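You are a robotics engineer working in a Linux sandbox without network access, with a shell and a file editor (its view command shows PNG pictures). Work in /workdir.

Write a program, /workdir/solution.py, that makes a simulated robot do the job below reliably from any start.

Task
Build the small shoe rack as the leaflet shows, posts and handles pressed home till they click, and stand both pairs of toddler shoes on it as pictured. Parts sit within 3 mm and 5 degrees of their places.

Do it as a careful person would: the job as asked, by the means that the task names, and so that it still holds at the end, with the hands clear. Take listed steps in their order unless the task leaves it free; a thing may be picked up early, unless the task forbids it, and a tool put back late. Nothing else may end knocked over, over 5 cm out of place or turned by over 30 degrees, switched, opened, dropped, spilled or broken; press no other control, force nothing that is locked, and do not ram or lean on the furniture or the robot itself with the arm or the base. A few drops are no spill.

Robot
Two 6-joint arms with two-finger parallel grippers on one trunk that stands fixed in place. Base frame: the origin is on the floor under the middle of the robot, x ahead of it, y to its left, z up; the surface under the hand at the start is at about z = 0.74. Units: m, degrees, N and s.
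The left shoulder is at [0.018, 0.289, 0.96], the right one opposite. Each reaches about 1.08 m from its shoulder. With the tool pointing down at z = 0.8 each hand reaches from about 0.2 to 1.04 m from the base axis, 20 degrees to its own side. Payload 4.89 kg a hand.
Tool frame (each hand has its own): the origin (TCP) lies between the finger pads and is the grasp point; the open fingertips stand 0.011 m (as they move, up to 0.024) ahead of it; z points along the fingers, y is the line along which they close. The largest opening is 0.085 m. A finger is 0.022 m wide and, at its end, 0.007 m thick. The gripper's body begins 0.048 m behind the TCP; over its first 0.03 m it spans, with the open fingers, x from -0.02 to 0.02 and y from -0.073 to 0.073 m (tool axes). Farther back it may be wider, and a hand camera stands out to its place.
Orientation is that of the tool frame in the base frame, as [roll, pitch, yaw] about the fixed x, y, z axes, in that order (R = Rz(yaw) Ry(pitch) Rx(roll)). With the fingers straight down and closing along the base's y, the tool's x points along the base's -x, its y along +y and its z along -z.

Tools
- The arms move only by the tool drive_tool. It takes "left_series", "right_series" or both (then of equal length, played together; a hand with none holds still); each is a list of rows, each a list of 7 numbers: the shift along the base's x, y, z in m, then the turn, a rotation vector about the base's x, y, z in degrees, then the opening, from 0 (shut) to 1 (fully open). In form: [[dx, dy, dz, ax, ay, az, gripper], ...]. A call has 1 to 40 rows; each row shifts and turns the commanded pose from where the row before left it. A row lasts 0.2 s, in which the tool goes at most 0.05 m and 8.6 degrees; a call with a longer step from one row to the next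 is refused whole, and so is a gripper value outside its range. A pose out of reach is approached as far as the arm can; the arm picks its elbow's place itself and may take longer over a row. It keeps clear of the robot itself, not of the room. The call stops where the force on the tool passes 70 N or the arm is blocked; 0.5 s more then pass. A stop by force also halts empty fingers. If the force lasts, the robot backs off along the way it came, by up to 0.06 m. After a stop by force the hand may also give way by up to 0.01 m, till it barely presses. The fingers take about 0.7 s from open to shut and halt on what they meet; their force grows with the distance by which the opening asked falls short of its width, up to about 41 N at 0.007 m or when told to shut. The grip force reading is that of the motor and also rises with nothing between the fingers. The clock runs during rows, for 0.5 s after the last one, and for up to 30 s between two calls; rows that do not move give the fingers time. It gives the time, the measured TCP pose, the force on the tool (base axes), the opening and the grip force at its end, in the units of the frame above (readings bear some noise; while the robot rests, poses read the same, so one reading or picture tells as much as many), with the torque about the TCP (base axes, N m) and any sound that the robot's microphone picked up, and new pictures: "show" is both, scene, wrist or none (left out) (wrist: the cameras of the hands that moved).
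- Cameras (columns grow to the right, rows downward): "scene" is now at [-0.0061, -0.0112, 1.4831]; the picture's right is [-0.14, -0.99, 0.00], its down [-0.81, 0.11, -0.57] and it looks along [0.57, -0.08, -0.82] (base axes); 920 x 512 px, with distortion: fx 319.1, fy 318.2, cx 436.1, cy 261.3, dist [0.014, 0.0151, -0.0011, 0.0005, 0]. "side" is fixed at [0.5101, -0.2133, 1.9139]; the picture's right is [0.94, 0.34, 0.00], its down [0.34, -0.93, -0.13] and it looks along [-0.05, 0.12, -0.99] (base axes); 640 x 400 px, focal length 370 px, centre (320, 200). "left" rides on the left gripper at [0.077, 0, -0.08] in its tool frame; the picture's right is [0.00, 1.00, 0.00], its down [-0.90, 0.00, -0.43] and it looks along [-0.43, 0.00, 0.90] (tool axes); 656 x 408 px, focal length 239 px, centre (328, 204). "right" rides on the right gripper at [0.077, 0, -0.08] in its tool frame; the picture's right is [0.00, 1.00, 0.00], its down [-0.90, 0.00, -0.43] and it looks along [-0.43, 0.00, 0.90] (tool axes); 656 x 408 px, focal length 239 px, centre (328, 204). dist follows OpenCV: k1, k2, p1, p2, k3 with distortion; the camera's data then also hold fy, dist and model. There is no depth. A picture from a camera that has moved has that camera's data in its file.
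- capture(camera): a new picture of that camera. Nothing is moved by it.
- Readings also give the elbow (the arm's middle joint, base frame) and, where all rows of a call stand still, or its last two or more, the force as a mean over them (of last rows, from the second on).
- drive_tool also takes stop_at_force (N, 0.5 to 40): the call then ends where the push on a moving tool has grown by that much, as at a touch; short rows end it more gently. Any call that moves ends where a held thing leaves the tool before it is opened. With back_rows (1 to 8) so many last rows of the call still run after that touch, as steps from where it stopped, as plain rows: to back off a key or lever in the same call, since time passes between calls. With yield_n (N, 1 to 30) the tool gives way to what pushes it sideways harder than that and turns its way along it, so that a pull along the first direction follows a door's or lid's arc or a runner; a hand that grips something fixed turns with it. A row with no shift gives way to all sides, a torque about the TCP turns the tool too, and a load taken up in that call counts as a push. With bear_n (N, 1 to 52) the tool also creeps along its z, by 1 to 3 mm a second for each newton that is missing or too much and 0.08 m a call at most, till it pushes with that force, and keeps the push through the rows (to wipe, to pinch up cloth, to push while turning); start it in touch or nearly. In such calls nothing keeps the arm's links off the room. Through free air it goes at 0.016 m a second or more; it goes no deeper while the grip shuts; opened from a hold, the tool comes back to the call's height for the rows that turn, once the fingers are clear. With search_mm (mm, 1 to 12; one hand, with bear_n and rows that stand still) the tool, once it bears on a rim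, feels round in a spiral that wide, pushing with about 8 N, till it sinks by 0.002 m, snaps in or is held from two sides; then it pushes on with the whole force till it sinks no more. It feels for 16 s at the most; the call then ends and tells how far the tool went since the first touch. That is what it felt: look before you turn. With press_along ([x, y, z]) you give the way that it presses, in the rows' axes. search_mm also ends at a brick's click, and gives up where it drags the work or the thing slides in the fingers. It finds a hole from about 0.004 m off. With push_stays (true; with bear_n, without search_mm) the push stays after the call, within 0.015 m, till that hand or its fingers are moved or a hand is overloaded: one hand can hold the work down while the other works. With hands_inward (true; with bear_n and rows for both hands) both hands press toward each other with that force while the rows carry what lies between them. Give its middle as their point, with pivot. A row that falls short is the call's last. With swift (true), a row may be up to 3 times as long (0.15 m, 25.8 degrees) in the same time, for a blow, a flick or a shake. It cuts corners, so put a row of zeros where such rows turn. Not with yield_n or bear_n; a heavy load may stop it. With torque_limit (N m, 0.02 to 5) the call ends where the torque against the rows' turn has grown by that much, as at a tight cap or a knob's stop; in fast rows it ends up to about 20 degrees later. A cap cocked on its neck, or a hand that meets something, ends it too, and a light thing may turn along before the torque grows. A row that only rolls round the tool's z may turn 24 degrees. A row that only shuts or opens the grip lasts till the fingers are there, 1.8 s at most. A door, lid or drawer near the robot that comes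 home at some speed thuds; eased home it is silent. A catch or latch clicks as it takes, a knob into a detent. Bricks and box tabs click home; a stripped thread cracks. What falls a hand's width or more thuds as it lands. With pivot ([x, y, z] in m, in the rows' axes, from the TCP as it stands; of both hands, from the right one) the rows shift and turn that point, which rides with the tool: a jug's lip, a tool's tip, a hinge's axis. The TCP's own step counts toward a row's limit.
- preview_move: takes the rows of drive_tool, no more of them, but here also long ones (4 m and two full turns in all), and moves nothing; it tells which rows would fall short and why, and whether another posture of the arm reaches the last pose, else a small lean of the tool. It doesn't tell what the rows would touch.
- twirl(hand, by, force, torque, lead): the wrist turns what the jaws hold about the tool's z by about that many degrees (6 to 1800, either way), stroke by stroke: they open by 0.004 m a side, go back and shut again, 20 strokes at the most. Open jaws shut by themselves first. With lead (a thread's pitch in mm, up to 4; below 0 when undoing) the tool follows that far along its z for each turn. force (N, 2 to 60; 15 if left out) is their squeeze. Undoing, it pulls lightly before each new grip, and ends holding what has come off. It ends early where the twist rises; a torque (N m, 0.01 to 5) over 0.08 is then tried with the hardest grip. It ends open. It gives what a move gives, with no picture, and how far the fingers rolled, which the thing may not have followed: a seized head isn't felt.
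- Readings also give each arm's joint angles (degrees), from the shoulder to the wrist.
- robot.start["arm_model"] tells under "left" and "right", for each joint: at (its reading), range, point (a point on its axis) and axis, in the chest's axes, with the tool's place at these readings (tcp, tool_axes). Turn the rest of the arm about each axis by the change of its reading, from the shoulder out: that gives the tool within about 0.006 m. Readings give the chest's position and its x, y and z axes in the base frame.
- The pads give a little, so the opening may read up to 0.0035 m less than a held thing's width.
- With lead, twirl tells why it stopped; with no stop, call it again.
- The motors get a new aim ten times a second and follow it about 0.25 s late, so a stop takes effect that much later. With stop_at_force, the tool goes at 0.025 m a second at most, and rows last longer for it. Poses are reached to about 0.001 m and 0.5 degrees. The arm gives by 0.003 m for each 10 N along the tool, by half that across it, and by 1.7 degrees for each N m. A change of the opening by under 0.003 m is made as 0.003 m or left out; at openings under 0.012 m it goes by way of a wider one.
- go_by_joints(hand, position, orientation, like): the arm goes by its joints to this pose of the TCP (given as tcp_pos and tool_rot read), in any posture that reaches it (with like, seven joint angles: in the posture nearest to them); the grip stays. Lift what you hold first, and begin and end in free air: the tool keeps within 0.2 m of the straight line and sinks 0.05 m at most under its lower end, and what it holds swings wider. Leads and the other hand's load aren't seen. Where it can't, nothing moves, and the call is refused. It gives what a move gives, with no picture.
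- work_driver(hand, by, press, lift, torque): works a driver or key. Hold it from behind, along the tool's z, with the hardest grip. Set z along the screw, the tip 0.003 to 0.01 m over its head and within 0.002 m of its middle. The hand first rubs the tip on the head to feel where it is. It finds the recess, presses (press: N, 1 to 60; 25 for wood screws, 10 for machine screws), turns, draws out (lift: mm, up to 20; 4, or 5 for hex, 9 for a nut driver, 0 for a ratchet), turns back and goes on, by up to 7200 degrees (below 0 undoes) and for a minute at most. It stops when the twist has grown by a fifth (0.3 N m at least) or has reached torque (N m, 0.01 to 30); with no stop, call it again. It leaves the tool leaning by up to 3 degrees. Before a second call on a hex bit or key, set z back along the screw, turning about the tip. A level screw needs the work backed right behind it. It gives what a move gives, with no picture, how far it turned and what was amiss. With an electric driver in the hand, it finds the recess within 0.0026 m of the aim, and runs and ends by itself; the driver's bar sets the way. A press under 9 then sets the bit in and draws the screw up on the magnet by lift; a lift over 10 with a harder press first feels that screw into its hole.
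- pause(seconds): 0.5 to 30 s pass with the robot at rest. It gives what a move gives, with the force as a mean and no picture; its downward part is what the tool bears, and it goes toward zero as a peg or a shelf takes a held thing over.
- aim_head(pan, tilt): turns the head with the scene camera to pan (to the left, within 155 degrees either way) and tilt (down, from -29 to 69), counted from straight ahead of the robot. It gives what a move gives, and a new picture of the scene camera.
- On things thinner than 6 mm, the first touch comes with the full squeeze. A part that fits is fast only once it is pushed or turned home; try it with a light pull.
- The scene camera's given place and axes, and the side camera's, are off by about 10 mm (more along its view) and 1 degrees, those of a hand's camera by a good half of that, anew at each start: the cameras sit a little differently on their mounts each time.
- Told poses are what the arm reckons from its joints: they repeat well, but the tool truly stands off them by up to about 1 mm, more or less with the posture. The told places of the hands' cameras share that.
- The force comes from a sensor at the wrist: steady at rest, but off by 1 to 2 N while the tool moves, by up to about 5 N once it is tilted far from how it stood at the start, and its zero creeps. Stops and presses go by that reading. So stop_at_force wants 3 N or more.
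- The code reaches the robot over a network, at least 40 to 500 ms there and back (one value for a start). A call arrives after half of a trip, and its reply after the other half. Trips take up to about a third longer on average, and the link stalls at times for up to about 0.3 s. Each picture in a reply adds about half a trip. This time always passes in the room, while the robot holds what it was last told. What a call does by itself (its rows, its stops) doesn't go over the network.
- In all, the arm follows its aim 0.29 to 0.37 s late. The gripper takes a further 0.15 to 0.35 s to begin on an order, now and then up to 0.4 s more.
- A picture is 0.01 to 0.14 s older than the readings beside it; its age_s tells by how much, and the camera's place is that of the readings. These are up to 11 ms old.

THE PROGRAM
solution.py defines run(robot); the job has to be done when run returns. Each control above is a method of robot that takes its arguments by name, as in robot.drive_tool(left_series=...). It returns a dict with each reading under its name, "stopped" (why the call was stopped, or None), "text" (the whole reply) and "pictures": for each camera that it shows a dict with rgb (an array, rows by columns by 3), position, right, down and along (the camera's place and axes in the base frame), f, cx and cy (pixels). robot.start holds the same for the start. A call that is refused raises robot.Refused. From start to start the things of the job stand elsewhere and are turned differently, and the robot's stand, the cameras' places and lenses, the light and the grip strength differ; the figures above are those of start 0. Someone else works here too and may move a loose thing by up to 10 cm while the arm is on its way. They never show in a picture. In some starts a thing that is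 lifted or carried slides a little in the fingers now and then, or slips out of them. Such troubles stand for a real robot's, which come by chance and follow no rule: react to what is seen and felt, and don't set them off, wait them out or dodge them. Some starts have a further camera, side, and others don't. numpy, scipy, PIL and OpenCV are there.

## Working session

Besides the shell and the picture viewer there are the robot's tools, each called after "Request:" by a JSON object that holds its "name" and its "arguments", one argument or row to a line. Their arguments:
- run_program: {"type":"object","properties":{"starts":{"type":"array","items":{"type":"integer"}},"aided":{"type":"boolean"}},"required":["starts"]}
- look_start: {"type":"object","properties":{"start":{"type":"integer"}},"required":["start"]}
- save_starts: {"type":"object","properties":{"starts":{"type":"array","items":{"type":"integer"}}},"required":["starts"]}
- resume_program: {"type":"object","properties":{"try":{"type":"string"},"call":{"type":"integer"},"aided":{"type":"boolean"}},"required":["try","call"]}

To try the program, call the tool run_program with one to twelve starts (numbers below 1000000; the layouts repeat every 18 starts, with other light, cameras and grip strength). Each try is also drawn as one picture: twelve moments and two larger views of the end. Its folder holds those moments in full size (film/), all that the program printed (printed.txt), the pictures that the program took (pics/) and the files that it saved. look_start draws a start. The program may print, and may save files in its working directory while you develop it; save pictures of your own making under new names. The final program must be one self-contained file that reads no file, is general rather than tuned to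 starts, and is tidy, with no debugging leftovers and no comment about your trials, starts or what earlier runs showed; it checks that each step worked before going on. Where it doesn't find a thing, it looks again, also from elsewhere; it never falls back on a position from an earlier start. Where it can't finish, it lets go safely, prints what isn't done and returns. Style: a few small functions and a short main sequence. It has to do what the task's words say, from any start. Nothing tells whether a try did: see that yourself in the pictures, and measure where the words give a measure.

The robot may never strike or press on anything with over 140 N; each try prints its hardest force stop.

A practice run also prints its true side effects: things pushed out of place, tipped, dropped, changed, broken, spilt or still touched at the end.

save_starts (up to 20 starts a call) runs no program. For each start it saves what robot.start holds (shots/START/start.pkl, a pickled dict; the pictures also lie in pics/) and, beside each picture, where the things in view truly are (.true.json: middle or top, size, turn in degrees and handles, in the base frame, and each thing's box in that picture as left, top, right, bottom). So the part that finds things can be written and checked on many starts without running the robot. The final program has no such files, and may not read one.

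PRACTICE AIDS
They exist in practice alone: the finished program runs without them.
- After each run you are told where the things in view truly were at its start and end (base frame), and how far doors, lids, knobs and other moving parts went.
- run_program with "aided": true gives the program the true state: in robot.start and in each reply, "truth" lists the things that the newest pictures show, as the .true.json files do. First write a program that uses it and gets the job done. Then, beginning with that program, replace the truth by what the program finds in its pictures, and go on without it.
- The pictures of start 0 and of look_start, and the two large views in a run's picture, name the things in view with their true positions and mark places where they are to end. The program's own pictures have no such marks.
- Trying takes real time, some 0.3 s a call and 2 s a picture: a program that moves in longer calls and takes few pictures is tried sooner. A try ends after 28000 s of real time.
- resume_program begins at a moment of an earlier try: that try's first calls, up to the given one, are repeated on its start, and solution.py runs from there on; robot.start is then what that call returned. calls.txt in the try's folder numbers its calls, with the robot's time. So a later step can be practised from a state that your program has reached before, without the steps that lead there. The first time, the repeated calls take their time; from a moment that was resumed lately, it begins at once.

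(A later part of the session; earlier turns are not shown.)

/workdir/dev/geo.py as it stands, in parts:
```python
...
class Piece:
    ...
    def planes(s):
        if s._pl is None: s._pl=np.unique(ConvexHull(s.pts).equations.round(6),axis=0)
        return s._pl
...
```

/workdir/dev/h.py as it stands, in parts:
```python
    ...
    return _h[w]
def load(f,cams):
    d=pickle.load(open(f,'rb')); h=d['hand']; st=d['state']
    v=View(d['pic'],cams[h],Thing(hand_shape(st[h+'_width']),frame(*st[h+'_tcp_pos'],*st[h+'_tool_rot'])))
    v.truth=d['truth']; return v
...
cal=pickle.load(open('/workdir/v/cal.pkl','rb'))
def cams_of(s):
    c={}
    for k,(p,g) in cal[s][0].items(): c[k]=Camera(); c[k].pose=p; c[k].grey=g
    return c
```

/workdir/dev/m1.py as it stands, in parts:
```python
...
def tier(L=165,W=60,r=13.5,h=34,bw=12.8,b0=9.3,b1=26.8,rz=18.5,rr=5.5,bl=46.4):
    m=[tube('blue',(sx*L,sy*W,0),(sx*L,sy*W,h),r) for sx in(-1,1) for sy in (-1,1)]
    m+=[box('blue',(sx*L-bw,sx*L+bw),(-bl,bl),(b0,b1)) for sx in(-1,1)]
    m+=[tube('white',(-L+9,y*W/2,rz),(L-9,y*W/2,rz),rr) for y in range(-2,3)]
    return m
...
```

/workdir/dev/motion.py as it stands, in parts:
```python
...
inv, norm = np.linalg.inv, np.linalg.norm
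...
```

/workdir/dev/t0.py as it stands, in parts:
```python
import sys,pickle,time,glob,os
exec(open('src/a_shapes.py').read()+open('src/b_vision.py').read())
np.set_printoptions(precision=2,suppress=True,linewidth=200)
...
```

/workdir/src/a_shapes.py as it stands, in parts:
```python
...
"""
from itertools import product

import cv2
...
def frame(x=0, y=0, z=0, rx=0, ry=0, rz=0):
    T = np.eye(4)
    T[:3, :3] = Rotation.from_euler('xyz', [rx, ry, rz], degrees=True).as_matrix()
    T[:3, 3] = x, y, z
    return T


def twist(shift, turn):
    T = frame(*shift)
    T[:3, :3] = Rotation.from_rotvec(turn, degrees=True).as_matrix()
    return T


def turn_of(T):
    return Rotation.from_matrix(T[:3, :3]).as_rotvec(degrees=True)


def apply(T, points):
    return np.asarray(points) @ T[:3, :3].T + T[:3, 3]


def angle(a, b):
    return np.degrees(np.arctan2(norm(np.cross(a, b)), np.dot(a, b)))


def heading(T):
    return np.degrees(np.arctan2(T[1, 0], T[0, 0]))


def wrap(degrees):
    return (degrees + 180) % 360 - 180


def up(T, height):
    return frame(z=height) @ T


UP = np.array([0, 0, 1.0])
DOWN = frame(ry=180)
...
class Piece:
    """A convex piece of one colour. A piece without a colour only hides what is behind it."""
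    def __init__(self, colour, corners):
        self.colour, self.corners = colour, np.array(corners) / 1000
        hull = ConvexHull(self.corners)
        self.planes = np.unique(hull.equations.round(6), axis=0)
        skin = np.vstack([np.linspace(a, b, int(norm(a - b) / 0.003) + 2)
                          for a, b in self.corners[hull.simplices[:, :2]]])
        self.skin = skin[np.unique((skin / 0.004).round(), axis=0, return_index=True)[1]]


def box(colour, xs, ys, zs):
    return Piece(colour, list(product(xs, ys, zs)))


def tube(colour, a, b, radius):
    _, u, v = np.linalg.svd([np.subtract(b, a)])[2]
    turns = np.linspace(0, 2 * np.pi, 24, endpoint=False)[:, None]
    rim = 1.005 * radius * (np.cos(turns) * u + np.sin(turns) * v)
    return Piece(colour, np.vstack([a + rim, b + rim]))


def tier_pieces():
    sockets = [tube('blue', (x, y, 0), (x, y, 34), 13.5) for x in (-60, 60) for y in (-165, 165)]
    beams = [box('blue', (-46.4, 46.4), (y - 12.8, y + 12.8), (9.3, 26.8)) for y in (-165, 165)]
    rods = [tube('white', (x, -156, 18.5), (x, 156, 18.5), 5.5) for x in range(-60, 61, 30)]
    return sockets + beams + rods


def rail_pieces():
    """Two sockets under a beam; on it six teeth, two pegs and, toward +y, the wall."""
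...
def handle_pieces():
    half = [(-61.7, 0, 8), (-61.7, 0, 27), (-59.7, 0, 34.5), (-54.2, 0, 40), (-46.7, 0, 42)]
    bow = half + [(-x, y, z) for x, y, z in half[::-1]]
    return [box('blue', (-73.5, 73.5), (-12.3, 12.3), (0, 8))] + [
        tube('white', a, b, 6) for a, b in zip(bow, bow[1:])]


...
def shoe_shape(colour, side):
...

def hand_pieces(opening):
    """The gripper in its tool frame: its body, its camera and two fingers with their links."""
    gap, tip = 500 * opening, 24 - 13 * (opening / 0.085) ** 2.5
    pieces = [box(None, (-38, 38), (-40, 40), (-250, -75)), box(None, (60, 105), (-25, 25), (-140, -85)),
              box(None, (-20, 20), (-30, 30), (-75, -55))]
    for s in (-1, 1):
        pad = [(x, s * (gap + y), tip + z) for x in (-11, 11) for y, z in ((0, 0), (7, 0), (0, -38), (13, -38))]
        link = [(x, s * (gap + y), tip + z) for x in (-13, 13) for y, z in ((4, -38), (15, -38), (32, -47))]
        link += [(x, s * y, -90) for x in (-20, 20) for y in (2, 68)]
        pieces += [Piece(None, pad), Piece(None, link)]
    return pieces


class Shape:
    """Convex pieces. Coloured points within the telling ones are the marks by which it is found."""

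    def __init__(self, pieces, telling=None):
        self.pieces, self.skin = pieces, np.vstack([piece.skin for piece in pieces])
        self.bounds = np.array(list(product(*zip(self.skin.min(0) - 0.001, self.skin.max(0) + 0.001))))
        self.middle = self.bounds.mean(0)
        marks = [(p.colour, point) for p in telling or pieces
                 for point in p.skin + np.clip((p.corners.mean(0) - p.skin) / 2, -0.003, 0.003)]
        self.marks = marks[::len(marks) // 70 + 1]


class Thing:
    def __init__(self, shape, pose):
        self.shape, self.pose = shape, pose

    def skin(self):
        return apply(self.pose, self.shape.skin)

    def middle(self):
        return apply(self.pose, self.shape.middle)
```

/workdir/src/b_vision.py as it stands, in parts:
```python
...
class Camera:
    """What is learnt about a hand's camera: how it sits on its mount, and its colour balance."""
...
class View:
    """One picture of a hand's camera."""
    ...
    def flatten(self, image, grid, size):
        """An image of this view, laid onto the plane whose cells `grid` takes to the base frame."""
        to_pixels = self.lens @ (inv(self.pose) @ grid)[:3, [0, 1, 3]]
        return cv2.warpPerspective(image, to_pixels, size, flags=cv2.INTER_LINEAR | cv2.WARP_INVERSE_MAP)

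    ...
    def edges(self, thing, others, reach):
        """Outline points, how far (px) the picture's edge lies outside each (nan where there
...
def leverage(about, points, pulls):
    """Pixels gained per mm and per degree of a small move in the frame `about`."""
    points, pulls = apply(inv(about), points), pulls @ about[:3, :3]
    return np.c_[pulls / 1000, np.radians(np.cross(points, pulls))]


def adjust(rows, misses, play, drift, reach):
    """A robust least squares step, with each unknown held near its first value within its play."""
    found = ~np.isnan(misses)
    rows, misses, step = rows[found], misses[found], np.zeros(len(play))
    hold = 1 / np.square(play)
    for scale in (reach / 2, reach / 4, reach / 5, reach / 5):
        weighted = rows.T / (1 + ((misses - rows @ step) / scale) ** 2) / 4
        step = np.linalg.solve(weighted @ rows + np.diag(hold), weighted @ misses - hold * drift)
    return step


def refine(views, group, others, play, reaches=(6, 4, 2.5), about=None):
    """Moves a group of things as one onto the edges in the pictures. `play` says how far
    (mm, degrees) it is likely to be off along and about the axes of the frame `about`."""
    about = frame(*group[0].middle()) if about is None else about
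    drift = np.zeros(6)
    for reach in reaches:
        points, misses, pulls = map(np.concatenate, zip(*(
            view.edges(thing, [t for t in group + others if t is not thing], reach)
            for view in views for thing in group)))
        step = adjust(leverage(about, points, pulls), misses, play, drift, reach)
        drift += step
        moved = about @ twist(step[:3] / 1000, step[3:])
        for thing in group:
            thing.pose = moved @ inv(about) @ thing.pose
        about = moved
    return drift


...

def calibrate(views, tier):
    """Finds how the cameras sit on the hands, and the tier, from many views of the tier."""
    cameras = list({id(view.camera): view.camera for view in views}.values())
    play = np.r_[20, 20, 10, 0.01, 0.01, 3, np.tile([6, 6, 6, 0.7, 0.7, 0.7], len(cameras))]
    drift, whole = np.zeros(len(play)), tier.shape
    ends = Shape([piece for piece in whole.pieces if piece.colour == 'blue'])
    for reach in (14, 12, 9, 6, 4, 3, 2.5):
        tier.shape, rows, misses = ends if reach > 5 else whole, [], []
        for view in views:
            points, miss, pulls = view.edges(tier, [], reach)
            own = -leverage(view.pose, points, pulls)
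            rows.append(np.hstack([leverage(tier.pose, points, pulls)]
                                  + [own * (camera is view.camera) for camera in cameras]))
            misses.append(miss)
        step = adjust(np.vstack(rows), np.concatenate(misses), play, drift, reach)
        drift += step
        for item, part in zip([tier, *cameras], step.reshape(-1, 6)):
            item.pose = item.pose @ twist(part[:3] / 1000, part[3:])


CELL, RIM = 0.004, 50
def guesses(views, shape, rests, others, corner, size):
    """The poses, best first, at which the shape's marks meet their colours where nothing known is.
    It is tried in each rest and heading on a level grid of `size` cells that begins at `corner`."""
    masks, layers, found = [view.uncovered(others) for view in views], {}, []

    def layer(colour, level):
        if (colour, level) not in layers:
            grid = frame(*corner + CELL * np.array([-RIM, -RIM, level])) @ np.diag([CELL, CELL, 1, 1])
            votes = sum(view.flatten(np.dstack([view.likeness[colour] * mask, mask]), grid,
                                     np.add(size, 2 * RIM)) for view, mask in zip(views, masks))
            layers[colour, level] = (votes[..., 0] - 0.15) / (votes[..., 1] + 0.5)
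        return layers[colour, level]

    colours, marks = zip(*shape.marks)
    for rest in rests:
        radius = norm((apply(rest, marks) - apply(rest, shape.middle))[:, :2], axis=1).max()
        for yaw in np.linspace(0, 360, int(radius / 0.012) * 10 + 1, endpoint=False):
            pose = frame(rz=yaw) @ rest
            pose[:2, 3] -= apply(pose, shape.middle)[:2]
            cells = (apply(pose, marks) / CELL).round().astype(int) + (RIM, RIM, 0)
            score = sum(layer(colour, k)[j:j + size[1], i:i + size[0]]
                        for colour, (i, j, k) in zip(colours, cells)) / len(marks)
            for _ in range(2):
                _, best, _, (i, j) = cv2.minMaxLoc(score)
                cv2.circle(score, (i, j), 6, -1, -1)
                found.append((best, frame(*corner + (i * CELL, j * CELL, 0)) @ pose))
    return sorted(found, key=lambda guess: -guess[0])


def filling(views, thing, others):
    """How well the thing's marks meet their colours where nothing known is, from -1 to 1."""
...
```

```bash
cd /workdir && python3 - <<'E'
s=open('src/a_shapes.py').read()
s=s.replace("from itertools import product\n","from dataclasses import dataclass\nfrom functools import cache\nfrom itertools import product\n")
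s=s.replace('''def twist(shift''','''def mm(x=0, y=0, z=0, **turns):
    return frame(x / 1000, y / 1000, z / 1000, **turns)


def twist(shift''')
s=s.replace('''UP = np.array''','''def back(T, distance):
    return T @ frame(z=-distance)


UP = np.array''')
s=s.replace('''        self.skin = skin[np.unique((skin / 0.004).round(), axis=0, return_index=True)[1]]


def box''','''        self.skin = skin[np.unique((skin / 0.004).round(), axis=0, return_index=True)[1]]

    def moved(self, T):
        return Piece(self.colour, 1000 * apply(T, self.corners))

    def gap(self, points):
        """How far the nearest of the points stays outside; below 0 if one is inside."""
        return (points @ self.planes[:, :3].T + self.planes[:, 3]).max(1).min(initial=1)


def box''')
a=s.index('def tube'); b=s.index('def tier_pieces')
s=s[:a]+'''def tube(colour, a, b, radius, chamfer=0):
    _, u, v = np.linalg.svd([np.subtract(b, a)])[2]
    turns = np.linspace(0, 2 * np.pi, 24, endpoint=False)[:, None]
    rim = 1.005 * (np.cos(turns) * u + np.sin(turns) * v)
    inward = np.subtract(b, a) * chamfer / norm(np.subtract(b, a))
    return Piece(colour, np.vstack([a + rim * (radius - chamfer), a + inward + rim * radius,
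                                    b + rim * (radius - chamfer), b - inward + rim * radius]))


'''+s[b:]
# move Shape/Thing ahead of the models
a=s.index('class Shape'); cls=s[a:]; s=s[:a].rstrip()+'\n'
cls=cls.replace("for p in telling or pieces\n","for p in telling or pieces if p.colour\n").replace("class Thing:\n    def __init__(self, shape, pose):\n        self.shape, self.pose = shape, pose","class Thing:\n    \"\"\"A shape at a pose; the pose is None while the thing is lost.\"\"\"\n\n    def __init__(self, shape, pose=None, kind=None):\n        self.shape, self.pose, self.kind = shape, pose, kind")
s=s.replace('def box(colour',cls+'\n\ndef box(colour')
a=s.index('def hand_pieces')
s=s[:a]+'''@cache
def hand_shape(opening):
    """The gripper in its tool frame, open by so many mm: two pads, their links, body and camera."""
    gap, tip = opening / 2, 24 - 13 * (opening / 85) ** 2.5
    pad = [(x, gap + y, tip + z) for x in (-11, 11) for y, z in ((0, 0), (7, 0), (0, -38), (13, -38))]
    link = [(x, gap + y, tip + z) for x in (-13, 13) for y, z in ((4, -38), (15, -38), (32, -47))]
    link += [(x, y, -90) for x in (-20, 20) for y in (2, 68)]
    return Shape([Piece(None, np.multiply(corners, (1, s, 1))) for corners in (pad, link) for s in (-1, 1)] + [
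        box(None, (-20, 20), (-30, 30), (-75, -55)), box(None, (-38, 38), (-40, 40), (-250, -75)),
        box(None, (60, 105), (-25, 25), (-140, -85))])


# ---------------------------------------------------------------- the parts and their places

@dataclass(eq=False)
class Kind:
    name: str
    shape: Shape
    rests: list            # the ways in which it stands or lies
    twins: list            # the turns that leave it as it was
    grips: list            # tool poses in its frame, each with its width there
    spare: float           # how much wider than that the fingers open
    clicks: bool = False   # it is pressed home
    shoe: str = ''         # the colour of its pair


def grips(width, x, y, z, shifts=(0,), pitches=(0,), rolls=(0,)):
    return [(mm(x + shift, y, z, rx=roll, ry=pitch) @ frame(rz=turn) @ DOWN, width / 1000)
            for shift, pitch, roll, turn in product(shifts, pitches, rolls, (0, 180))]


def turns(rx=(0,), ry=(0,), rz=(0,)):
    return [frame(rz=c) @ frame(rx=a, ry=b) for a, b, c in product(rx, ry, rz)]


def shoe_kind(colour, side):
    return Kind(f'{"left" if side > 0 else "right"} {colour} shoe', shoe_shape(colour, side),
                turns(rx=(0, 90, -90)), turns(),
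                grips(38, -18, 2 * side, 38, pitches=(0, 12, -12, 25, -25)) + grips(38, 25, 0, 20, rolls=(90, -90)),
                0.022, shoe=colour)


TIER = Shape(tier_pieces())
RING = Shape([tube(None, (0, 0, 0), (0, 0, 12), 14.5)])
STANDS = Shape([box(None, (x - 8, x + 8), (-21, 21), (0, 9)) for x in (-105, 105)])
POST = Kind('post', Shape([tube('white', (-62.5, 0, 0), (62.5, 0, 0), 8, 1.3)]),
            turns(ry=(-90, 0)), turns(rx=range(0, 360, 30), rz=(0, 180)),
            grips(16, 55.5, 0, 0, pitches=(90,))[:1] + grips(16, 45, 0, 0, pitches=(45,)), 0.02, clicks=True)
RAIL = Kind('end rail', Shape(rail_pieces()), turns(rx=(0, 90, -90)), turns(),
            grips(26, 0, 0, 36, (0, 30, -30), (0, 20, -20)) + grips(18, 0, 0, 29.4, rolls=(90, -90)), 0.018)
ROD = Kind('rod', Shape([tube('white', (-171, 0, 0), (171, 0, 0), 5.5, 0.8)]),
           turns(), turns(rx=(0, 15, -15, 30, -30), rz=(0, 180)),
           grips(11, 0, 0, 14, (0, 35, -35, 70, -70)), 0.017)
HANDLE = Kind('handle', Shape(handle_pieces()), turns(rx=(0, 102.2)), turns(rz=(0, 180)),
              grips(12, 0, 0, 47, (0, 25, -25), (0, 20, -20)) + grips(12, 0, 0, 42, (0, 25, -25), rolls=(95,)),
              0.015, clicks=True)
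SHOES = [shoe_kind(colour, side) for colour in ('pink', 'teal') for side in (1, -1)]

# The leaflet's steps: each part's pose in the frame of the rack, whose long side runs along y.
PLACES = ([(POST, mm(x, y, 74.5, ry=-90)) for y in (165, -165) for x in (60, -60)]
          + [(RAIL, mm(0, -165, 117, rz=180)), (RAIL, mm(0, 165, 117))]
          + [(ROD, mm(x, 0, 148, rz=90)) for x in (60, 30, 0, -30, -60)]
          + [(HANDLE, mm(0, y, 155.3)) for y in (-165, 165)]
          + [(shoe, mm(2.5, y, 153.5)) for shoe, y in zip(SHOES, (109, 41, -41, -109))])
'''
open('src/a_shapes.py','w').write(s)

s=open('src/b_vision.py').read()
a=s.index('def refine'); b=s.index('def calibrate')
s=s[:a]+'''def refine(views, thing, others, play, reaches=(6, 4, 2.5), about=None):
    """Moves a thing's model onto the edges in the pictures. `play` says how far (mm, degrees)
    it is likely to be off along and about the axes of the frame `about`."""
    about = frame(*thing.middle()) if about is None else about
    drift = np.zeros(6)
    for reach in reaches:
        points, misses, pulls = map(np.concatenate, zip(*(view.edges(thing, others, reach) for view in views)))
        step = adjust(leverage(about, points, pulls), misses, play, drift, reach)
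        moved = about @ twist(step[:3] / 1000, step[3:])
        thing.pose, about, drift = moved @ inv(about) @ thing.pose, moved, drift + step


def support(views, thing, others):
    """The share of a thing's visible outline that lies on an edge in the pictures."""
    misses = np.concatenate([view.edges(thing, others, 2.5)[1] for view in views])
    return np.sum(abs(misses) < 1.5) / (len(misses) + 5)


def settle(views, thing, others):
    """Fits a thing as it rests or, where that is clearly better, tilted; gives its support."""
    if thing.kind and thing.kind.shoe:
        refine(views, thing, others, (10, 10, 2, 4, 4, 10), (10, 8, 6, 4, 3, 2.5))
    else:
        refine(views, thing, others, (10, 10, 0.05, 0.05, 0.05, 10))
    score, tilted = support(views, thing, others), Thing(thing.shape, thing.pose)
    if thing.kind and 0.3 < score < 0.9:
        refine(views, tilted, others, (10, 10, 6, 8, 8, 10), (8, 6, 4, 3, 2.5))
        if (better := support(views, tilted, others)) > score + 0.08:
            thing.pose, score = tilted.pose, better
    return score


'''+s[b:]
s=s.replace("    drift, whole = np.zeros(len(play)), tier.shape\n    ends = Shape([piece for piece in whole.pieces if piece.colour == 'blue'])","    drift, ends = np.zeros(len(play)), Shape([piece for piece in TIER.pieces if piece.colour == 'blue'])").replace("ends if reach > 5 else whole","ends if reach > 5 else TIER")
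s=s.replace('''    hold = 1 / np.square(play)''','''    hold = 1 / np.square(play)''')
s=s.replace('''    return sorted(found, key=lambda guess: -guess[0])
''','''    distinct = []
    for _, pose in sorted(found, key=lambda guess: -guess[0])[:200]:
        if all(misfit(pose, other, shape) > 0.02 for other in distinct):
            distinct.append(pose)
    return distinct[:6]


def misfit(a, b, shape):
    """How far a corner of the shape's bounds moves, at the most, between two poses."""
    return norm(apply(a, shape.bounds) - apply(b, shape.bounds), axis=1).max()


def lying(shape, turn, level):
    """The pose of a shape that is turned so and rests on this level."""
    return up(turn, level - apply(turn, shape.skin)[:, 2].min())
''')
open('src/b_vision.py','w').write(s)
E
cat > src/c_arm.py <<'E'


# ---------------------------------------------------------------- arms

class Mishap(Exception):
    """A step went wrong; it is worth another try."""


class Arm:
    def __init__(self, robot, name):
        self.robot, self.name, self.side = robot, name, 1 if name == 'left' else -1
        self.shoulder = np.add(robot.start['arm_model'][name]['point'][0], robot.start['chest position'])
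        self.camera, self.opening, self.heard = Camera(), 0.085, ''
        self.read(robot.start)

    def read(self, reply):
        self.pose = frame(*reply[self.name + '_tcp_pos'], *reply[self.name + '_tool_rot'])
        self.width = max(reply[self.name + '_width'], 0)
        self.heard += ''.join(line for line in reply['text'].splitlines() if line.startswith('heard'))

    def wrist(self, T):
        """The arm's heading and its three wrist joints, which stand out sideways from the hand."""
        joint = apply(T, (0, 0, -0.242))
        x, y, _ = joint - self.shoulder
        bearing = np.arctan2(y, x) + self.side * np.arcsin(min(0.134 / np.hypot(x, y), 1))
        across = np.array([-np.sin(bearing), np.cos(bearing), 0])
        link = np.cross(across, T[:3, 2])
        bend = joint + 0.1 * link / (norm(link) + 1e-9)
        return np.degrees(bearing), np.array([joint, bend, bend + 0.134 * self.side * across])

    def stretch(self, T):
        return norm(self.wrist(T)[1][2] - self.shoulder)

    def coordinates(self, T):
        """Position, lean and yaw of a tool pose; the yaw is counted so that the wrist can follow."""
        axis = np.cross(-UP, T[:3, 2])
        lean = axis / (norm(axis) + 1e-12) * angle(-UP, T[:3, 2])
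        yaw, bearing = turn_of(twist(0 * UP, -lean) @ T @ DOWN)[2], self.wrist(T)[0]
        return np.r_[T[:3, 3], lean, bearing + wrap(yaw - bearing)]

    def strain(self, T):
        """How awkward a tool pose is for the arm; infinite if it can't be taken."""
        lean = angle(-UP, T[:3, 2])
        if lean > 76 or not 0.25 < (stretch := self.stretch(T)) < 0.775:
            return np.inf
        yaw = self.coordinates(T)[6]
        if abs(yaw - self.wrist(T)[0]) + lean > 168:
            return np.inf
        return lean / 20 + abs(yaw) / 180 + 20 * max(stretch - 0.73, 0)

    def within_reach(self, T):
        while self.stretch(T) > 0.785:
            way = (self.shoulder - T[:3, 3]) * (1, 1, 0)
            T = frame(*0.005 * way / norm(way)) @ T
        return T

    def between(self, start, goal, pace):
        """The poses of the rows from one pose to another, both included."""
        a, b = self.coordinates(start), self.coordinates(goal)
        count = max(norm((b - a)[:3]) / 0.048, (norm((b - a)[3:6]) + abs(b - a)[6]) / 8.4) / pace
        return [twist(c[:3], c[3:6]) @ frame(rz=c[6]) @ DOWN for c in np.linspace(a, b, int(count) + 2)]

    def drive(self, rows, **options):
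        rows = np.c_[rows, np.full(len(rows), self.opening / 0.085)].tolist()
        for i in range(0, len(rows), 40):
            reply = self.robot.drive_tool(**{self.name + '_series': rows[i:i + 40]}, **options)
            self.read(reply)
            if reply['stopped'] and ('left the tool' in reply['stopped'] or not options):
                raise Mishap(reply['stopped'])
            if reply['stopped']:
                return

    def move(self, *goals, pace=1, **options):
        """Goes through the poses and comes to rest at each."""
        rows = []
        for start, goal in zip([self.pose, *goals], goals):
            poses = self.between(start, goal, pace)
            rows += [[*(b - a)[:3, 3], *turn_of(b @ inv(a))] for a, b in zip(poses, poses[1:])] + [STILL]
        self.drive(rows + [STILL], **options)

    def feel(self, *goals, force=4):
        """Goes slowly toward the poses and stops at a touch."""
        self.move(*goals, pace=0.1, stop_at_force=force)

    def grip(self, opening):
        self.opening = opening
        self.drive([STILL])

    def holds(self):
        return self.opening == 0 and self.width > 0.005

    def look(self):
        picture = self.robot.capture(camera=self.name)['pictures'][self.name]
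        return View(picture, self.camera, Thing(hand_shape(round(1000 * self.width)), self.pose))


STILL = [0] * 6
E
cat > src/d_bench.py <<'E'


# ---------------------------------------------------------------- what is on the table

class Failure(Exception):
    """The job can't go on."""


@dataclass
class Move:
    """One way of carrying a part: the tool's poses are given in the part's frame."""
    cost: float
    arm: Arm
    take: np.ndarray
    width: float
    grip: np.ndarray
    goal: np.ndarray = None   # the part's pose when it is let go
    rest: np.ndarray = None   # where it comes to rest, if this is only a stop on its way


class Bench:
    """The arms, and all that is known of the things before them."""

    def __init__(self, robot):
        self.arms = [Arm(robot, 'left'), Arm(robot, 'right')]
        self.arm = self.arms[1]
        self.rack = Thing(TIER)
        self.parts = [Thing(kind.shape, kind=kind) for kind, _ in PLACES]
        self.holders, self.spots = [], []
        self.origin, self.wall = None, np.inf

    def others(self, *but):
        return [t for t in [self.rack, *self.parts, *self.holders] if t.pose is not None and t not in but]

    def obstacles(self, *but):
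        return np.vstack([thing.skin() for thing in self.others(*but)])

    def build_in(self, part, place):
        self.rack.shape = Shape(self.rack.shape.pieces + [piece.moved(place) for piece in part.shape.pieces])
        self.parts.remove(part)


def room(bench, arm, T, pieces, obstacles):
    """The least gap between pieces that ride on the tool, or the wrist, and the things around."""
    near = apply(inv(T), obstacles)
    near = near[(abs(near[:, 1]) < 0.1) & (abs(near[:, 0]) < 0.26) & (near[:, 2] < 0.14)]
    corners, joints = apply(T, np.vstack([piece.corners for piece in pieces])), arm.wrist(T)[1]
    return min(*(piece.gap(near) for piece in pieces), bench.wall - corners[:, 1].max(),
               corners[:, 2].min() - bench.origin[2] + 0.004, joints[:, 2].min() - bench.origin[2] - 0.07,
               bench.wall - joints[:, 1].max() - 0.07,
               min(norm(obstacles[::5] - joint, axis=1).min() for joint in joints) - 0.06)


def load(arm, part, in_hand):
    """The pieces that ride on the tool: the hand, and a box round the part that it holds."""
    return hand_shape(round(1000 * arm.width)).pieces + (
        [Piece(None, 1000 * apply(in_hand, part.shape.bounds))] if part else [])


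def use(bench, arm):
    if arm is not bench.arm:
        park(bench)
        bench.arm = arm
    return arm


def park(bench):
    arm = bench.arm
    y = min(0.42, bench.wall - 0.25) if arm.side > 0 else -0.5
    arm.opening = 0.085
    arm.move(arm.within_reach(up(arm.pose, max(1.1 - arm.pose[2, 3], 0))), frame(0.38, y, 1.15) @ DOWN)


def travel(bench, goal, part=None, via=()):
    """Rises just enough to pass over all things, goes across and comes down to the goal."""
    arm, path, obstacles = bench.arm, [], bench.obstacles(part)
    pieces = load(arm, part, part and inv(arm.pose) @ part.pose)
    pieces += hand_shape(round(1000 * arm.opening)).pieces[:4]
    stops = [arm.pose, *via, goal]
    for a, b in zip(stops, stops[1:]):
        for z in max(a[2, 3], b[2, 3]) + np.arange(0, 0.3, 0.012):
            leg = [arm.within_reach(up(T, z - T[2, 3])) for T in (a, b)]
            if all(room(bench, arm, T, pieces, obstacles) > 0.012 for T in arm.between(*leg, 0.4)) or z > 1.12:
                break
        path += leg
    path = [b for a, b in zip([arm.pose, *path], [*path, arm.within_reach(goal)]) if not np.allclose(a, b, atol=1e-4)]
    carry(arm, part, lambda: arm.move(*path))


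def carry(arm, part, motion):
    """Runs a motion of the arm, and keeps the pose of the part that it holds up to date."""
    in_hand = part and inv(arm.pose) @ part.pose
    try:
        motion()
    finally:
        if part:
            part.pose = arm.pose @ in_hand
    if part and not arm.holds():
        raise Mishap(f'the {part.kind.name} slipped out')


def look_at(bench, thing, yaw=0):
    """A picture from above, with the whole thing in it."""
    skin, arm = thing.skin(), bench.arm
    length = np.ptp(apply(frame(rz=-yaw), skin)[:, 0])
    x, y, _ = thing.middle()
    T = frame(x, y, skin[:, 2].max() + max(0.11, 0.85 * length), rz=yaw) @ frame(x=-0.015) @ DOWN
    T[1, 3] -= max(arm.wrist(T)[1][:, 1].max() + 0.085 - bench.wall, 0)
    travel(bench, T)
    return arm.look()


# ---------------------------------------------------------------- finding things

SEEN = 0.6


def confirm(bench, views, thing):
    """Corrects a thing's pose from the pictures, and tells whether it is still about there."""
    trial = Thing(thing.shape, thing.pose, thing.kind)
    found = settle(views, trial, bench.others(thing)) > SEEN
    if found:
        thing.pose = trial.pose
    return found


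def search(bench, views, lost, anywhere):
    """Finds one of some lost parts that look alike: on the mat, or also leaning or on top of others."""
    kind, others = lost[0].kind, bench.others()
    ways = [(rest, level) for rest in kind.rests for level in ((0, 0.0075) if kind is ROD else (0,))]
    if anywhere:
        ways = list(product(kind.rests, (0.012, 0.024, 0.036, 0.1535)))
        ways += [(slope @ rest, 0) for slope in turns(ry=(5, 12, 22, 35, 55, 70)) for rest in kind.rests]
    rests = [lying(kind.shape, *way) for way in ways]
    poses = guesses(views, kind.shape, rests, others, bench.origin - (0.34, 0.6, 0), (118, 308))
    best = SEEN, None, None
    for part, pose in product({part.kind: part for part in lost}.values(), poses):
        trial = Thing(part.shape, pose, part.kind)
        score, fill = settle(views, trial, others), filling(views, trial, others)
        if score > SEEN and fill > (-0.2 if kind.shoe else 0.2) and score + fill / 4 > best[0]:
            best = score + fill / 4, part, trial.pose
    if best[1]:
        best[1].pose = best[2]
    return best[1]


def find_rack(bench, views, corner, size):
    trials = [Thing(bench.rack.shape, pose) for pose in guesses(views, bench.rack.shape, turns(), [], corner, size)]
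    score, found = max(((settle(views, trial, []), trial) for trial in trials), key=lambda pair: pair[0])
    bench.rack.pose = found.pose @ frame(rz=180 * (found.pose[0, 0] < 0))
    return score > SEEN


def survey(bench, views=(), shift=0):
    """Looks over the whole table, checks all that was known and searches for all that is lost."""
    views = list(views)
    for arm in sorted(bench.arms, key=lambda arm: arm is not bench.arm):
        use(bench, arm).opening = 0.085
        for x, y, z in ((-0.16, 0.1, 0.3), (-0.03, 0.2, 0.36), (-0.13, 0.36, 0.3)):
            x, y, z = bench.origin + (x + shift, arm.side * (y - 2 * shift), z)
            travel(bench, frame(x, min(y, bench.wall - 0.24), z) @ DOWN)
            views.append(arm.look())
    if not confirm(bench, views, bench.rack):
        find_rack(bench, views, bench.origin - (0.2, 0.2, 0), (80, 100))
    for part in bench.parts:
        if part.pose is not None and not confirm(bench, views, part):
            part.pose = None
    for anywhere, alike in product((False, True), ([ROD], [RAIL], [HANDLE], SHOES[:2], SHOES[2:], [POST])):
        while lost := [part for part in bench.parts if part.kind in alike and part.pose is None]:
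            if not search(bench, views, lost, anywhere):
                break


def find_tier(bench):
    """Takes an overview, from elsewhere if need be; finds the tier and the wall beside the table."""
    arm = use(bench, bench.arms[0])
    for x, y in ((0.48, 0.1), (0.56, 0), (0.42, 0.2)):
        arm.move(up(arm.pose, 1.15 - arm.pose[2, 3]), frame(x, y, 1.15) @ DOWN)
        view = arm.look()
        if find_rack(bench, [view], np.array([0.3, -0.4, 0.745]), (150, 200)):
            bench.origin = bench.rack.pose[:3, 3].copy()
            grid = frame(*bench.origin - (0.25, 0, 0.01)) @ np.diag([CELL, CELL, 1, 1])
            wooden = view.flatten(view.likeness['wood'], grid, (50, 230)).mean(1) > 0.3
            bench.wall = bench.origin[1] + CELL * np.flatnonzero(wooden).max(initial=0)
            return view
    raise Failure("the rack's bottom tier can't be seen")


def get_to_know(bench):
    """Finds the tier, learns on it how the cameras sit, and finds the parts and their holders."""
    views = [find_tier(bench)]
    for arm in bench.arms:
        use(bench, arm)
        for yaw, lean, distance in ((0, 0, 0.36), (-85, 28, 0.3), (0, 30, 0.3), (85, 28, 0.3)):
            aim = frame(*bench.origin, rz=yaw * arm.side) @ frame(ry=-lean - 11.5) @ frame(z=distance + 0.03, ry=11.5)
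            travel(bench, aim @ DOWN @ frame(-0.077, 0, 0.08))
            views.append(arm.look())
    calibrate(views, bench.rack)
    if support(views, bench.rack, []) < SEEN:
        raise Failure("the cameras don't agree on where the tier is")
    bench.origin = bench.rack.pose[:3, 3].copy()
    survey(bench, views[:1])
    for part in bench.parts:
        if part.pose is not None:
            spot = frame(*part.middle()[:2], bench.origin[2], rz=heading(part.pose))
            bench.spots.append(spot[:3, 3])
            bench.holders += [Thing(shape, spot) for kind, shape in ((POST, RING), (ROD, STANDS)) if part.kind is kind]


# ---------------------------------------------------------------- choosing a grip

APPROACH, HOVER = 0.05, 0.035


def awkwardness(bench, arm, T, opening, obstacles, extra=()):
    """The cost of having the hand at a pose and drawing it back from there; infinite if it can't."""
    cost = arm.strain(T)
    if cost == np.inf or apply(T, (0, 0, -0.2))[0] > bench.origin[0] + 0.13:
        return np.inf
    hand = hand_shape(round(1000 * opening)).pieces
    gap = min(room(bench, arm, T, hand, obstacles), room(bench, arm, back(T, APPROACH), hand, obstacles),
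              *(piece.gap(apply(inv(T), obstacles)) - 0.008 for piece in extra))
    return cost + 300 * max(0.004 - gap, 0) if gap > -0.003 else np.inf


def ways_to_take(bench, part, pose):
    """For each arm and grip, the easiest way of taking the part as it lies at this pose."""
    kind, obstacles, moves = part.kind, bench.obstacles(part), []
    leans = [mm(z=30, rx=a) @ mm(z=-30) for a in ((0, 10, -10, 20, -20) if kind.shoe else (0,))]
    for arm, (grip, width) in product(bench.arms, kind.grips):
        ways = []
        for twin, lean in product(kind.twins, leans):
            T = pose @ twin @ lean @ grip
            sunk = bench.origin[2] - apply(T, hand_shape(round(1000 * width)).pieces[0].corners)[:, 2].min()
            if T[2, 2] < -0.5 and (sunk < 0 or abs(T[2, 1]) < 0.2):
                short = max(sunk, 0) / -T[2, 2]
                cost = awkwardness(bench, arm, back(T, short), width + kind.spare, obstacles)
                cost += 15 * abs(grip[0, 3] - kind.grips[0][0][0, 3]) + 0.3 * (arm is not bench.arm)
                ways.append(Move(cost, arm, back(twin @ lean @ grip, short), width, back(grip, short)))
        moves += sorted(ways, key=lambda move: move.cost)[:1]
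    return [move for move in moves if move.cost < np.inf]


def ways_to_put(bench, part, takes, goal, obstacles, free=False):
    """The moves that bring a part to a goal; `free` asks for room all round the part there."""
    moves = []
    for move, twin in product(takes, part.kind.twins):
        T = goal @ twin @ move.grip
        if move.arm.strain(T) < np.inf:
            extra = [Piece(None, 1000 * apply(inv(move.grip), part.shape.bounds))] if free else []
            cost = awkwardness(bench, move.arm, T, move.width + 0.013, obstacles, extra)
            moves.append(replace(move, cost=move.cost + cost, goal=goal @ twin))
    return [move for move in moves if move.cost < np.inf]


def plan(bench, part, goal):
    """The easiest move to the goal or, if there is none, to a free spot from which there is one."""
    kind, obstacles, takes = part.kind, bench.obstacles(part), ways_to_take(bench, part, part.pose)
    if moves := ways_to_put(bench, part, takes, goal, obstacles):
        return min(moves, key=lambda move: move.cost)
    for rolls in [(0,)] + [(a, -a) for a in (20, 25, 30, 36)]:
        moves = []
        for spot, yaw, roll in product(bench.spots, range(0, 360, 45), rolls):
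            leaning, rest = (frame(*spot, rz=yaw) @ lying(part.shape, frame(rx=a), 0) for a in (roll, 0))
            moves += [replace(move, cost=move.cost + 3 * norm(spot - part.middle()), rest=rest)
                      for move in ways_to_put(bench, part, takes, leaning, obstacles, free=True)]
        for move in sorted(moves, key=lambda move: move.cost)[:30]:
            if ways_to_put(bench, part, ways_to_take(bench, part, move.rest), goal, obstacles):
                return move
    return None


def choose(bench, kind, goal):
    """The nearest part of this kind that can be moved, and its move."""
    parts = [part for part in bench.parts if part.kind is kind and part.pose is not None]
    for part in sorted(parts, key=lambda part: norm(part.middle() - goal[:3, 3])):
        if move := plan(bench, part, goal):
            return part, move
    raise Mishap(f'no {kind.name} is ' + ('within grasp' if parts else 'to be seen'))
E
cat > src/e_steps.py <<'E'


# ---------------------------------------------------------------- handling one part

def pick_up(bench, part, move):
    """Looks at the part from above and again from close by, and takes it."""
    arm, planned = use(bench, move.arm), part.pose
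    arm.opening = 0.085
    far = look_at(bench, part, arm.coordinates(part.pose @ move.take)[6])
    if not confirm(bench, [far], part) or misfit(part.pose, planned, part.shape) > 0.02:
        raise Mishap(f'the {part.kind.name} is no longer where it was')
    arm.opening = move.width + part.kind.spare
    travel(bench, back(part.pose @ move.take, APPROACH))
    near = arm.look()
    if not (confirm(bench, [near], part) and confirm(bench, [far, near], part)):
        raise Mishap(f'the {part.kind.name} has moved')
    T = part.pose @ move.take
    arm.feel(back(T, APPROACH - 0.01), T)
    short = apply(inv(arm.pose), T[:3, 3])[2]
    if short > 0.007:
        raise Mishap(f'the fingers met something on their way round the {part.kind.name}')
    if short > 0.0008:
        arm.move(back(arm.pose, 0.001))
    arm.grip(0)
    if abs(arm.width - move.width) > 0.003 + 0.12 * move.width:
        raise Mishap(f'the {part.kind.name} is not between the fingers')
    part.pose = T @ inv(move.grip)


def see_in_hand(bench, view, part):
    """Corrects the pose of the part in the hand, where it may have slid or sit off its middle."""
    tool, others = view.hand.pose, bench.others(part)
    play = (4, 2, 3, 3, 3, 3) if part.kind.shoe else (0.01 if part.kind is ROD else 4, 0.1, 2, 0.1, 2, 0.1)
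    best = 0.45, part.pose
    for shift in (0, 15, -15, 30, -30) if part.kind in (RAIL, HANDLE) else (0,):
        trial = Thing(part.shape, part.pose @ mm(x=shift))
        refine([view], trial, others, play, (10, 6, 4, 2.5), about=tool)
        best = max(best, (support([view], trial, others) - 0.08 * (shift != 0), trial.pose), key=lambda b: b[0])
    part.pose = best[1]


def lower(arm, part, goal, force):
    """Lowers the part till it touches, and tells how far above its goal it stays."""
    T = goal @ inv(part.pose) @ arm.pose
    above = up(T, min(arm.pose[2, 3] - T[2, 3], HOVER - 0.005))
    carry(arm, part, lambda: arm.feel(above, up(T, -0.006), force=force))
    return arm.pose[2, 3] - T[2, 3]


def seat(arm, part, goal):
    """Lowers the part into its place, feeling for the way in; tells whether it went home."""
    kind, arm.heard = part.kind, ''
    gap = lower(arm, part, goal, 4)
    if gap > 0.004 and not kind.shoe:
        gap = lower(arm, part, goal, 7)
    if gap > 0.004 and kind in (POST, RAIL, HANDLE):
        height = arm.pose[2, 3]
        carry(arm, part, lambda: arm.drive([STILL] * 3, bear_n=12, search_mm=4, press_along=[0, 0, -1]))
        gap -= height - arm.pose[2, 3]
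    if gap <= 0.004 and kind.clicks and 'snap' not in arm.heard:
        carry(arm, part, lambda: arm.drive([[0, 0, -0.0035, 0, 0, 0]] * 4 + [STILL]))
    return 'snap' in arm.heard or gap <= (0.008 if kind.shoe else 0.004)


def let_go(arm):
    arm.grip(min(arm.width + 0.013, 0.085))
    arm.move(back(arm.pose, APPROACH), pace=0.4)


def set_down(bench, part, goal):
    travel(bench, up(goal @ inv(part.pose) @ bench.arm.pose, HOVER), part)
    lower(bench.arm, part, up(goal, -0.004), 3)
    let_go(bench.arm)


def put_in(bench, part, goal):
    """Carries the part to its place, looks at it and the rack once more, and seats it."""
    arm, place = bench.arm, inv(bench.rack.pose) @ goal
    hold = inv(part.pose) @ arm.pose
    round_the_end = [frame(*apply(bench.rack.pose, (-0.11, 1.2 * place[1, 3], 0))[:2], 0) @ frame(*-(goal @ hold)[:2, 3], 0) @ goal @ hold]
    via = round_the_end if part.kind is POST else []
    for _ in range(3):
        travel(bench, up(bench.rack.pose @ place @ inv(part.pose) @ arm.pose, HOVER), part, via)
        view, via = arm.look(), []
        see_in_hand(bench, view, part)
        if not confirm(bench, [view], bench.rack):
            raise Mishap('the rack is no longer where it was')
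        if seat(arm, part, bench.rack.pose @ place):
            return let_go(arm)
        carry(arm, part, lambda: arm.move(up(arm.pose, 0.02), pace=0.3))
    raise Mishap(f"the {part.kind.name} won't go in")


def press_home(bench, part):
    """Presses on top of a part with the shut fingertips, and listens for the click."""
    arm, skin = bench.arm, part.skin()
    T = frame(*part.middle()[:2], skin[:, 2].max() + 0.024) @ DOWN
    arm.opening, arm.heard = 0, ''
    travel(bench, up(T, 0.02))
    arm.feel(up(T, -0.006))
    arm.drive([STILL] * 10, bear_n=38)
    arm.move(up(arm.pose, APPROACH), pace=0.4)
    return 'snap' in arm.heard


def in_place(bench, part, place):
    """Whether a part sits at its place, with some of the allowed 3 mm and 5 degrees to spare."""
    off = [inv(bench.rack.pose @ place @ twin) @ part.pose for twin in part.kind.twins]
    if part.kind in (POST, ROD):
        return any(norm(T[:3, 3]) < 0.0027 and angle(T[:3, 0], (1, 0, 0)) < 3 for T in off)
    return any(norm(T[:2, 3]) < 0.0022 and abs(T[2, 3]) < 0.004 and norm(turn_of(T)) < 4 for T in off)


def inspect(bench, part):
    bench.arm.opening = 0.085
    view = look_at(bench, part)
    if not (confirm(bench, [view], bench.rack) and confirm(bench, [view], part)):
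        raise Mishap(f'the {part.kind.name} is not where it was let go')


def bring(bench, part, move, place):
    """Makes one move with a part; tells whether the part now sits at its place."""
    arm, origin = move.arm, part.pose
    try:
        pick_up(bench, part, move)
        origin = part.pose
        if move.rest is not None:
            set_down(bench, part, move.goal)
            part.pose = move.rest
            inspect(bench, part)
            return False
        put_in(bench, part, move.goal)
    except Mishap:
        if arm.holds() and abs(arm.width - move.width) < 0.01:
            set_down(bench, part, origin)
        raise
    if part.kind.clicks and 'snap' in arm.heard:
        return True
    inspect(bench, part)
    return in_place(bench, part, place) and (not part.kind.clicks or press_home(bench, part))


def free_hand(bench):
    arm = bench.arm
    arm.grip(min(arm.width + 0.02, 0.085))
    arm.move(back(arm.pose, APPROACH), pace=0.4)


def fit(bench, kind, place):
    """Gets a part of this kind to its place. After a mishap it looks for all things anew."""
    for attempt in range(7):
        try:
            part, move = choose(bench, kind, bench.rack.pose @ place)
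            if bring(bench, part, move, place):
                return None if kind.shoe else bench.build_in(part, place)
        except Mishap as mishap:
            print(f'{mishap}; looking again')
            free_hand(bench)
            survey(bench, shift=0.03 * (attempt % 3 - 1))
    raise Failure(f'the {kind.name} could not be put in its place')


def run(robot):
    bench, todo = Bench(robot), list(PLACES)
    try:
        get_to_know(bench)
        while todo:
            fit(bench, *todo[0])
            todo.pop(0)
    except (Failure, Mishap, robot.Refused) as reason:
        print(f'Stopped: {reason}. Not done:', ', '.join(kind.name for kind, _ in todo))
        free_hand(bench)
    park(bench)
E
sed -i 's/from dataclasses import dataclass/from dataclasses import dataclass, replace/' src/a_shapes.py
python3 - <<'E'
s=open('/workdir/dev/h.py').read()
a=s.index('_h={}'); b=s.index('def load')
s=s[:a]+s[b:]
s=s.replace("def load(f,cams)","def loadv(f,cams)").replace("hand_shape(st[h+'_width'])","hand_shape(round(1000*st[h+'_width']))")
open('/workdir/dev/h.py','w').write(s)
E
python3 -c "exec(open('dev/h.py').read()); print(len(PLACES))"
```

```text
17
```

```bash
cd /workdir && cat > dev/t9.py <<'E'
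exec(open('dev/h.py').read())
class Fake:
    def __init__(s,n): s.start=pickle.load(open(f'shots/{n}/start.pkl','rb'))
def desc(arm,T): c=arm.coordinates(T); return f'l{norm(c[3:6]):.0f}y{c[6]:.0f}'
def bench_of(s):
    b=Bench(Fake(s)); cams=cams_of(s); b.rack.pose=cal[s][1]; b.origin=b.rack.pose[:3,3].copy()
    V=[loadv(f'runs/009_start{s}/{h}_{n}.pkl',cams) for h in cams for n in 'o s0 s1'.split()]
    grid = frame(*b.origin - (0.25, 0, 0.01)) @ np.diag([CELL, CELL, 1, 1])
    wooden = V[0].flatten(V[0].likeness['wood'], grid, (50, 230)).mean(1) > 0.3
    b.wall = b.origin[1] + CELL * np.flatnonzero(wooden).max(initial=0)
    for anywhere, alike in product((False, True), ([ROD], [RAIL], [HANDLE], SHOES[:2], SHOES[2:], [POST])):
        while lost := [part for part in b.parts if part.kind in alike and part.pose is None]:
            if not search(b, V, lost, anywhere): break
    for part in b.parts:
        if part.pose is not None:
            spot = frame(*part.middle()[:2], b.origin[2], rz=heading(part.pose)); b.spots.append(spot[:3, 3])
            b.holders += [Thing(shape, spot) for kind, shape in ((POST, RING), (ROD, STANDS)) if part.kind is kind]
    return b
if __name__=='__main__':
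  for s in map(int,sys.argv[1:]):
    t0=time.time(); b=bench_of(s); print(s,'wall',round(b.wall-b.origin[1],3),'lost',[p.kind.name for p in b.parts if p.pose is None],round(time.time()-t0)); t0=time.time()
    for kind,place in PLACES:
        for _ in range(3):
            try: part,m=choose(b,kind,b.rack.pose@place)
            except Mishap as e: print('FAIL',e); break
            b.arm=m.arm
            if m.cost>1.6 or m.rest is not None: print(f'  {kind.name[:12]}:{m.arm.name[0]} {m.cost:.1f} {desc(m.arm,part.pose@m.take)}>{desc(m.arm,m.goal@m.grip)}',(m.rest[:2,3]-b.origin[:2]).round(2) if m.rest is not None else '',end=';')
            part.pose=m.goal if m.rest is None else m.rest
            if m.rest is None:
                if not kind.shoe: b.build_in(part,place)
                break
    print(' t',round(time.time()-t0))
E
(OMP_NUM_THREADS=1 python3 dev/t9.py 0 4 5 6 7 9 > v/1.txt 2>&1 &  OMP_NUM_THREADS=1 python3 dev/t9.py 11 12 13 14 15 17 > v/2.txt 2>&1; wait); cat v/1.txt v/2.txt
```

```text
0 wall 0.628 lost ['left teal shoe', 'right teal shoe'] 33
  handle:r 5.6 l7y-1>l75y-0 [-0.09 -0.25];  handle:r 4.5 l7y-9>l75y45 [-0.18 -0.14];  right pink s:r 4.1 l16y169>l12y-0 ;FAIL no left teal shoe is to be seen
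FAIL no right teal shoe is to be seen
 t 19
4 wall 0.628 lost [] 28
  handle:r 5.3 l7y-17>l75y-0 [-0.18 -0.09];  right pink s:l 3.9 l15y132>l12y0 ;  right teal s:r 4.3 l12y174>l12y0 ; t 15
5 wall 0.624 lost [] 25
  end rail:l 1.8 l0y-181>l0y-1 ;  right pink s:l 3.1 l4y-87>l12y-1 ;  right teal s:r 3.7 l20y7>l12y-1 ; t 9
6 wall 0.628 lost ['right pink shoe'] 31
  post:r 4.3 l25y-113>l45y0 ;FAIL no right pink shoe is to be seen
  right teal s:r 3.9 l22y7>l12y0 ; t 6
7 wall 0.616 lost [] 25
  handle:l 6.7 l7y-182>l75y0 [-0.19  0.18];  right pink s:r 4.4 l9y47>l12y181 ;  right teal s:l 3.2 l16y7>l12y1 ; t 15
9 wall 0.64 lost [] 30
  handle:r 5.2 l7y9>l75y0 [-0.19 -0.11];  right pink s:l 3.8 l12y149>l12y-0 ;  right teal s:r 3.6 l15y-13>l12y-0 ; t 17
11 wall 0.628 lost [] 30
  right pink s:l 3.9 l11y160>l12y-0 ;  right teal s:r 3.3 l12y7>l12y-0 ; t 9
12 wall 0.624 lost ['right pink shoe'] 31
  end rail:r 1.7 l0y180>l0y0 ;FAIL no right pink shoe is to be seen
  right teal s:r 4.3 l12y180>l12y0 ; t 8
13 wall 0.652 lost [] 25
  right pink s:l 3.1 l13y-7>l12y1 ;  right teal s:r 4.3 l14y162>l12y1 ; t 8
14 wall 0.612 lost ['right pink shoe'] 31
FAIL no right pink shoe is to be seen
  right teal s:r 4.3 l16y135>l12y0 ; t 9
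15 wall 0.612 lost ['right pink shoe'] 30
  end rail:r 0.2 l0y1>l0y-0 [-0.19  0.11];FAIL no right pink shoe is to be seen
  left teal sh:l 2.4 l21y93>l12y1 ;  right teal s:l 4.3 l21y8>l25y1 ; t 18
17 wall 0.604 lost [] 29
  end rail:r 2.3 l0y-1>l0y179 ;  right pink s:l 4.6 l18y88>l25y-1 ;  right teal s:l 3.2 l14y5>l12y-1 ; t 10
```

```bash
cd /workdir && cat > dev/t10.py <<'E'
exec(open('dev/t9.py').read().split("if __name__")[0])
for s in STARTS:
    cams=cams_of(s); o=cal[s][1][:3,3]; out=[]
    for n in 'o s0 s1'.split():
        v=loadv(f'runs/009_start{s}/left_{n}.pkl',cams)
        grid = frame(*o - (0.25, 0, 0.012)) @ np.diag([CELL, CELL, 1, 1])
        out.append([CELL*np.flatnonzero(v.flatten(v.likeness['wood'], grid, (50, 230))[:,a:b].mean(1)>0.3).max() for a,b in((0,15),(35,50))])
    print(s,(np.array(out)*1000).ravel())
for s,kind in ((0,SHOES[2]),(6,SHOES[1]),(14,SHOES[1])):
    cams=cams_of(s); o=cal[s][1][:3,3]
    V=[loadv(f'runs/009_start{s}/{h}_{n}.pkl',cams) for h in cams for n in 'o s0 s1'.split()]
    print([(t['name'],t['centre'],t['yaw'],t['tilt']) for t in V[2].truth if kind.shoe in t['name']])
    for P in guesses(V,kind.shape,[lying(kind.shape,r,0) for r in kind.rests],[],o-(.34,.6,0),(118,308)):
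        t=Thing(kind.shape,P,kind); print('  ',t.middle(),round(heading(P)),round(angle(P[:3,2],UP)),round(filling(V,t,[]),2),'->',round(settle(V,t,[]),2),round(filling(V,t,[]),2))
E
python3 dev/t10.py
```

```text
0 [632. 632. 600. 632. 632. 632.]
4 [616. 632. 608. 632. 632. 632.]
5 [628. 628. 628. 628. 628. 624.]
6 [632. 632. 612. 632. 632. 632.]
7 [620. 620. 608. 620. 620. 620.]
9 [644. 644. 588. 644. 640. 640.]
11 [632. 628. 600. 628. 632. 628.]
12 [624. 624. 620. 624. 624. 624.]
13 [652. 652. 588. 652. 652. 652.]
14 [616. 616. 608. 612. 616. 612.]
15 [616. 616. 604. 616. 616. 616.]
17 [548. 620. 604. 620. 616. 616.]
[('left teal toddler shoe', [0.657, 0.396, 0.781], 30.0, 14), ('right teal toddler shoe', [0.404, 0.201, 0.783], 21.0, 0)]
   [0.66 0.37 0.78] -158 90 0.29 -> 0.38 0.15
   [0.4  0.19 0.78] -149 90 0.23 -> 0.28 0.14
   [0.41 0.2  0.78] 26 90 0.28 -> 0.45 0.02
   [0.65 0.36 0.78] 26 90 0.15 -> 0.38 -0.0
   [0.4  0.19 0.78] 18 90 0.26 -> 0.38 0.03
   [0.4  0.2  0.78] -158 0 0.15 -> 0.38 0.09
[('left pink toddler shoe', [0.782, 0.267, 0.783], 173.0, 0), ('right pink toddler shoe', [0.536, 0.447, 0.781], 79.0, 12)]
   [0.78 0.27 0.78] 176 0 0.46 -> 0.64 0.45
   [0.78 0.24 0.78] 176 90 0.36 -> 0.44 0.15
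   [0.78 0.26 0.78] 167 90 0.36 -> 0.52 0.13
   [0.77 0.26 0.78] 9 0 0.31 -> 0.41 0.13
   [0.78 0.26 0.78] -18 0 0.34 -> 0.4 0.06
   [0.79 0.27 0.78] 0 90 0.32 -> 0.36 0.08
[('left pink toddler shoe', [0.633, 0.278, 0.783], 4.0, 0), ('right pink toddler shoe', [0.464, 0.462, 0.782], 74.0, 13)]
   [0.63 0.27 0.78] 176 0 0.5 -> 0.49 0.31
   [0.63 0.27 0.78] 0 0 0.44 -> 0.6 0.37
   [0.63 0.27 0.78] 18 0 0.4 -> 0.62 0.37
   [0.62 0.25 0.78] 176 90 0.39 -> 0.39 0.32
   [0.63 0.27 0.78] -176 90 0.32 -> 0.51 0.02
   [0.63 0.27 0.78] 0 90 0.36 -> 0.54 0.22
```

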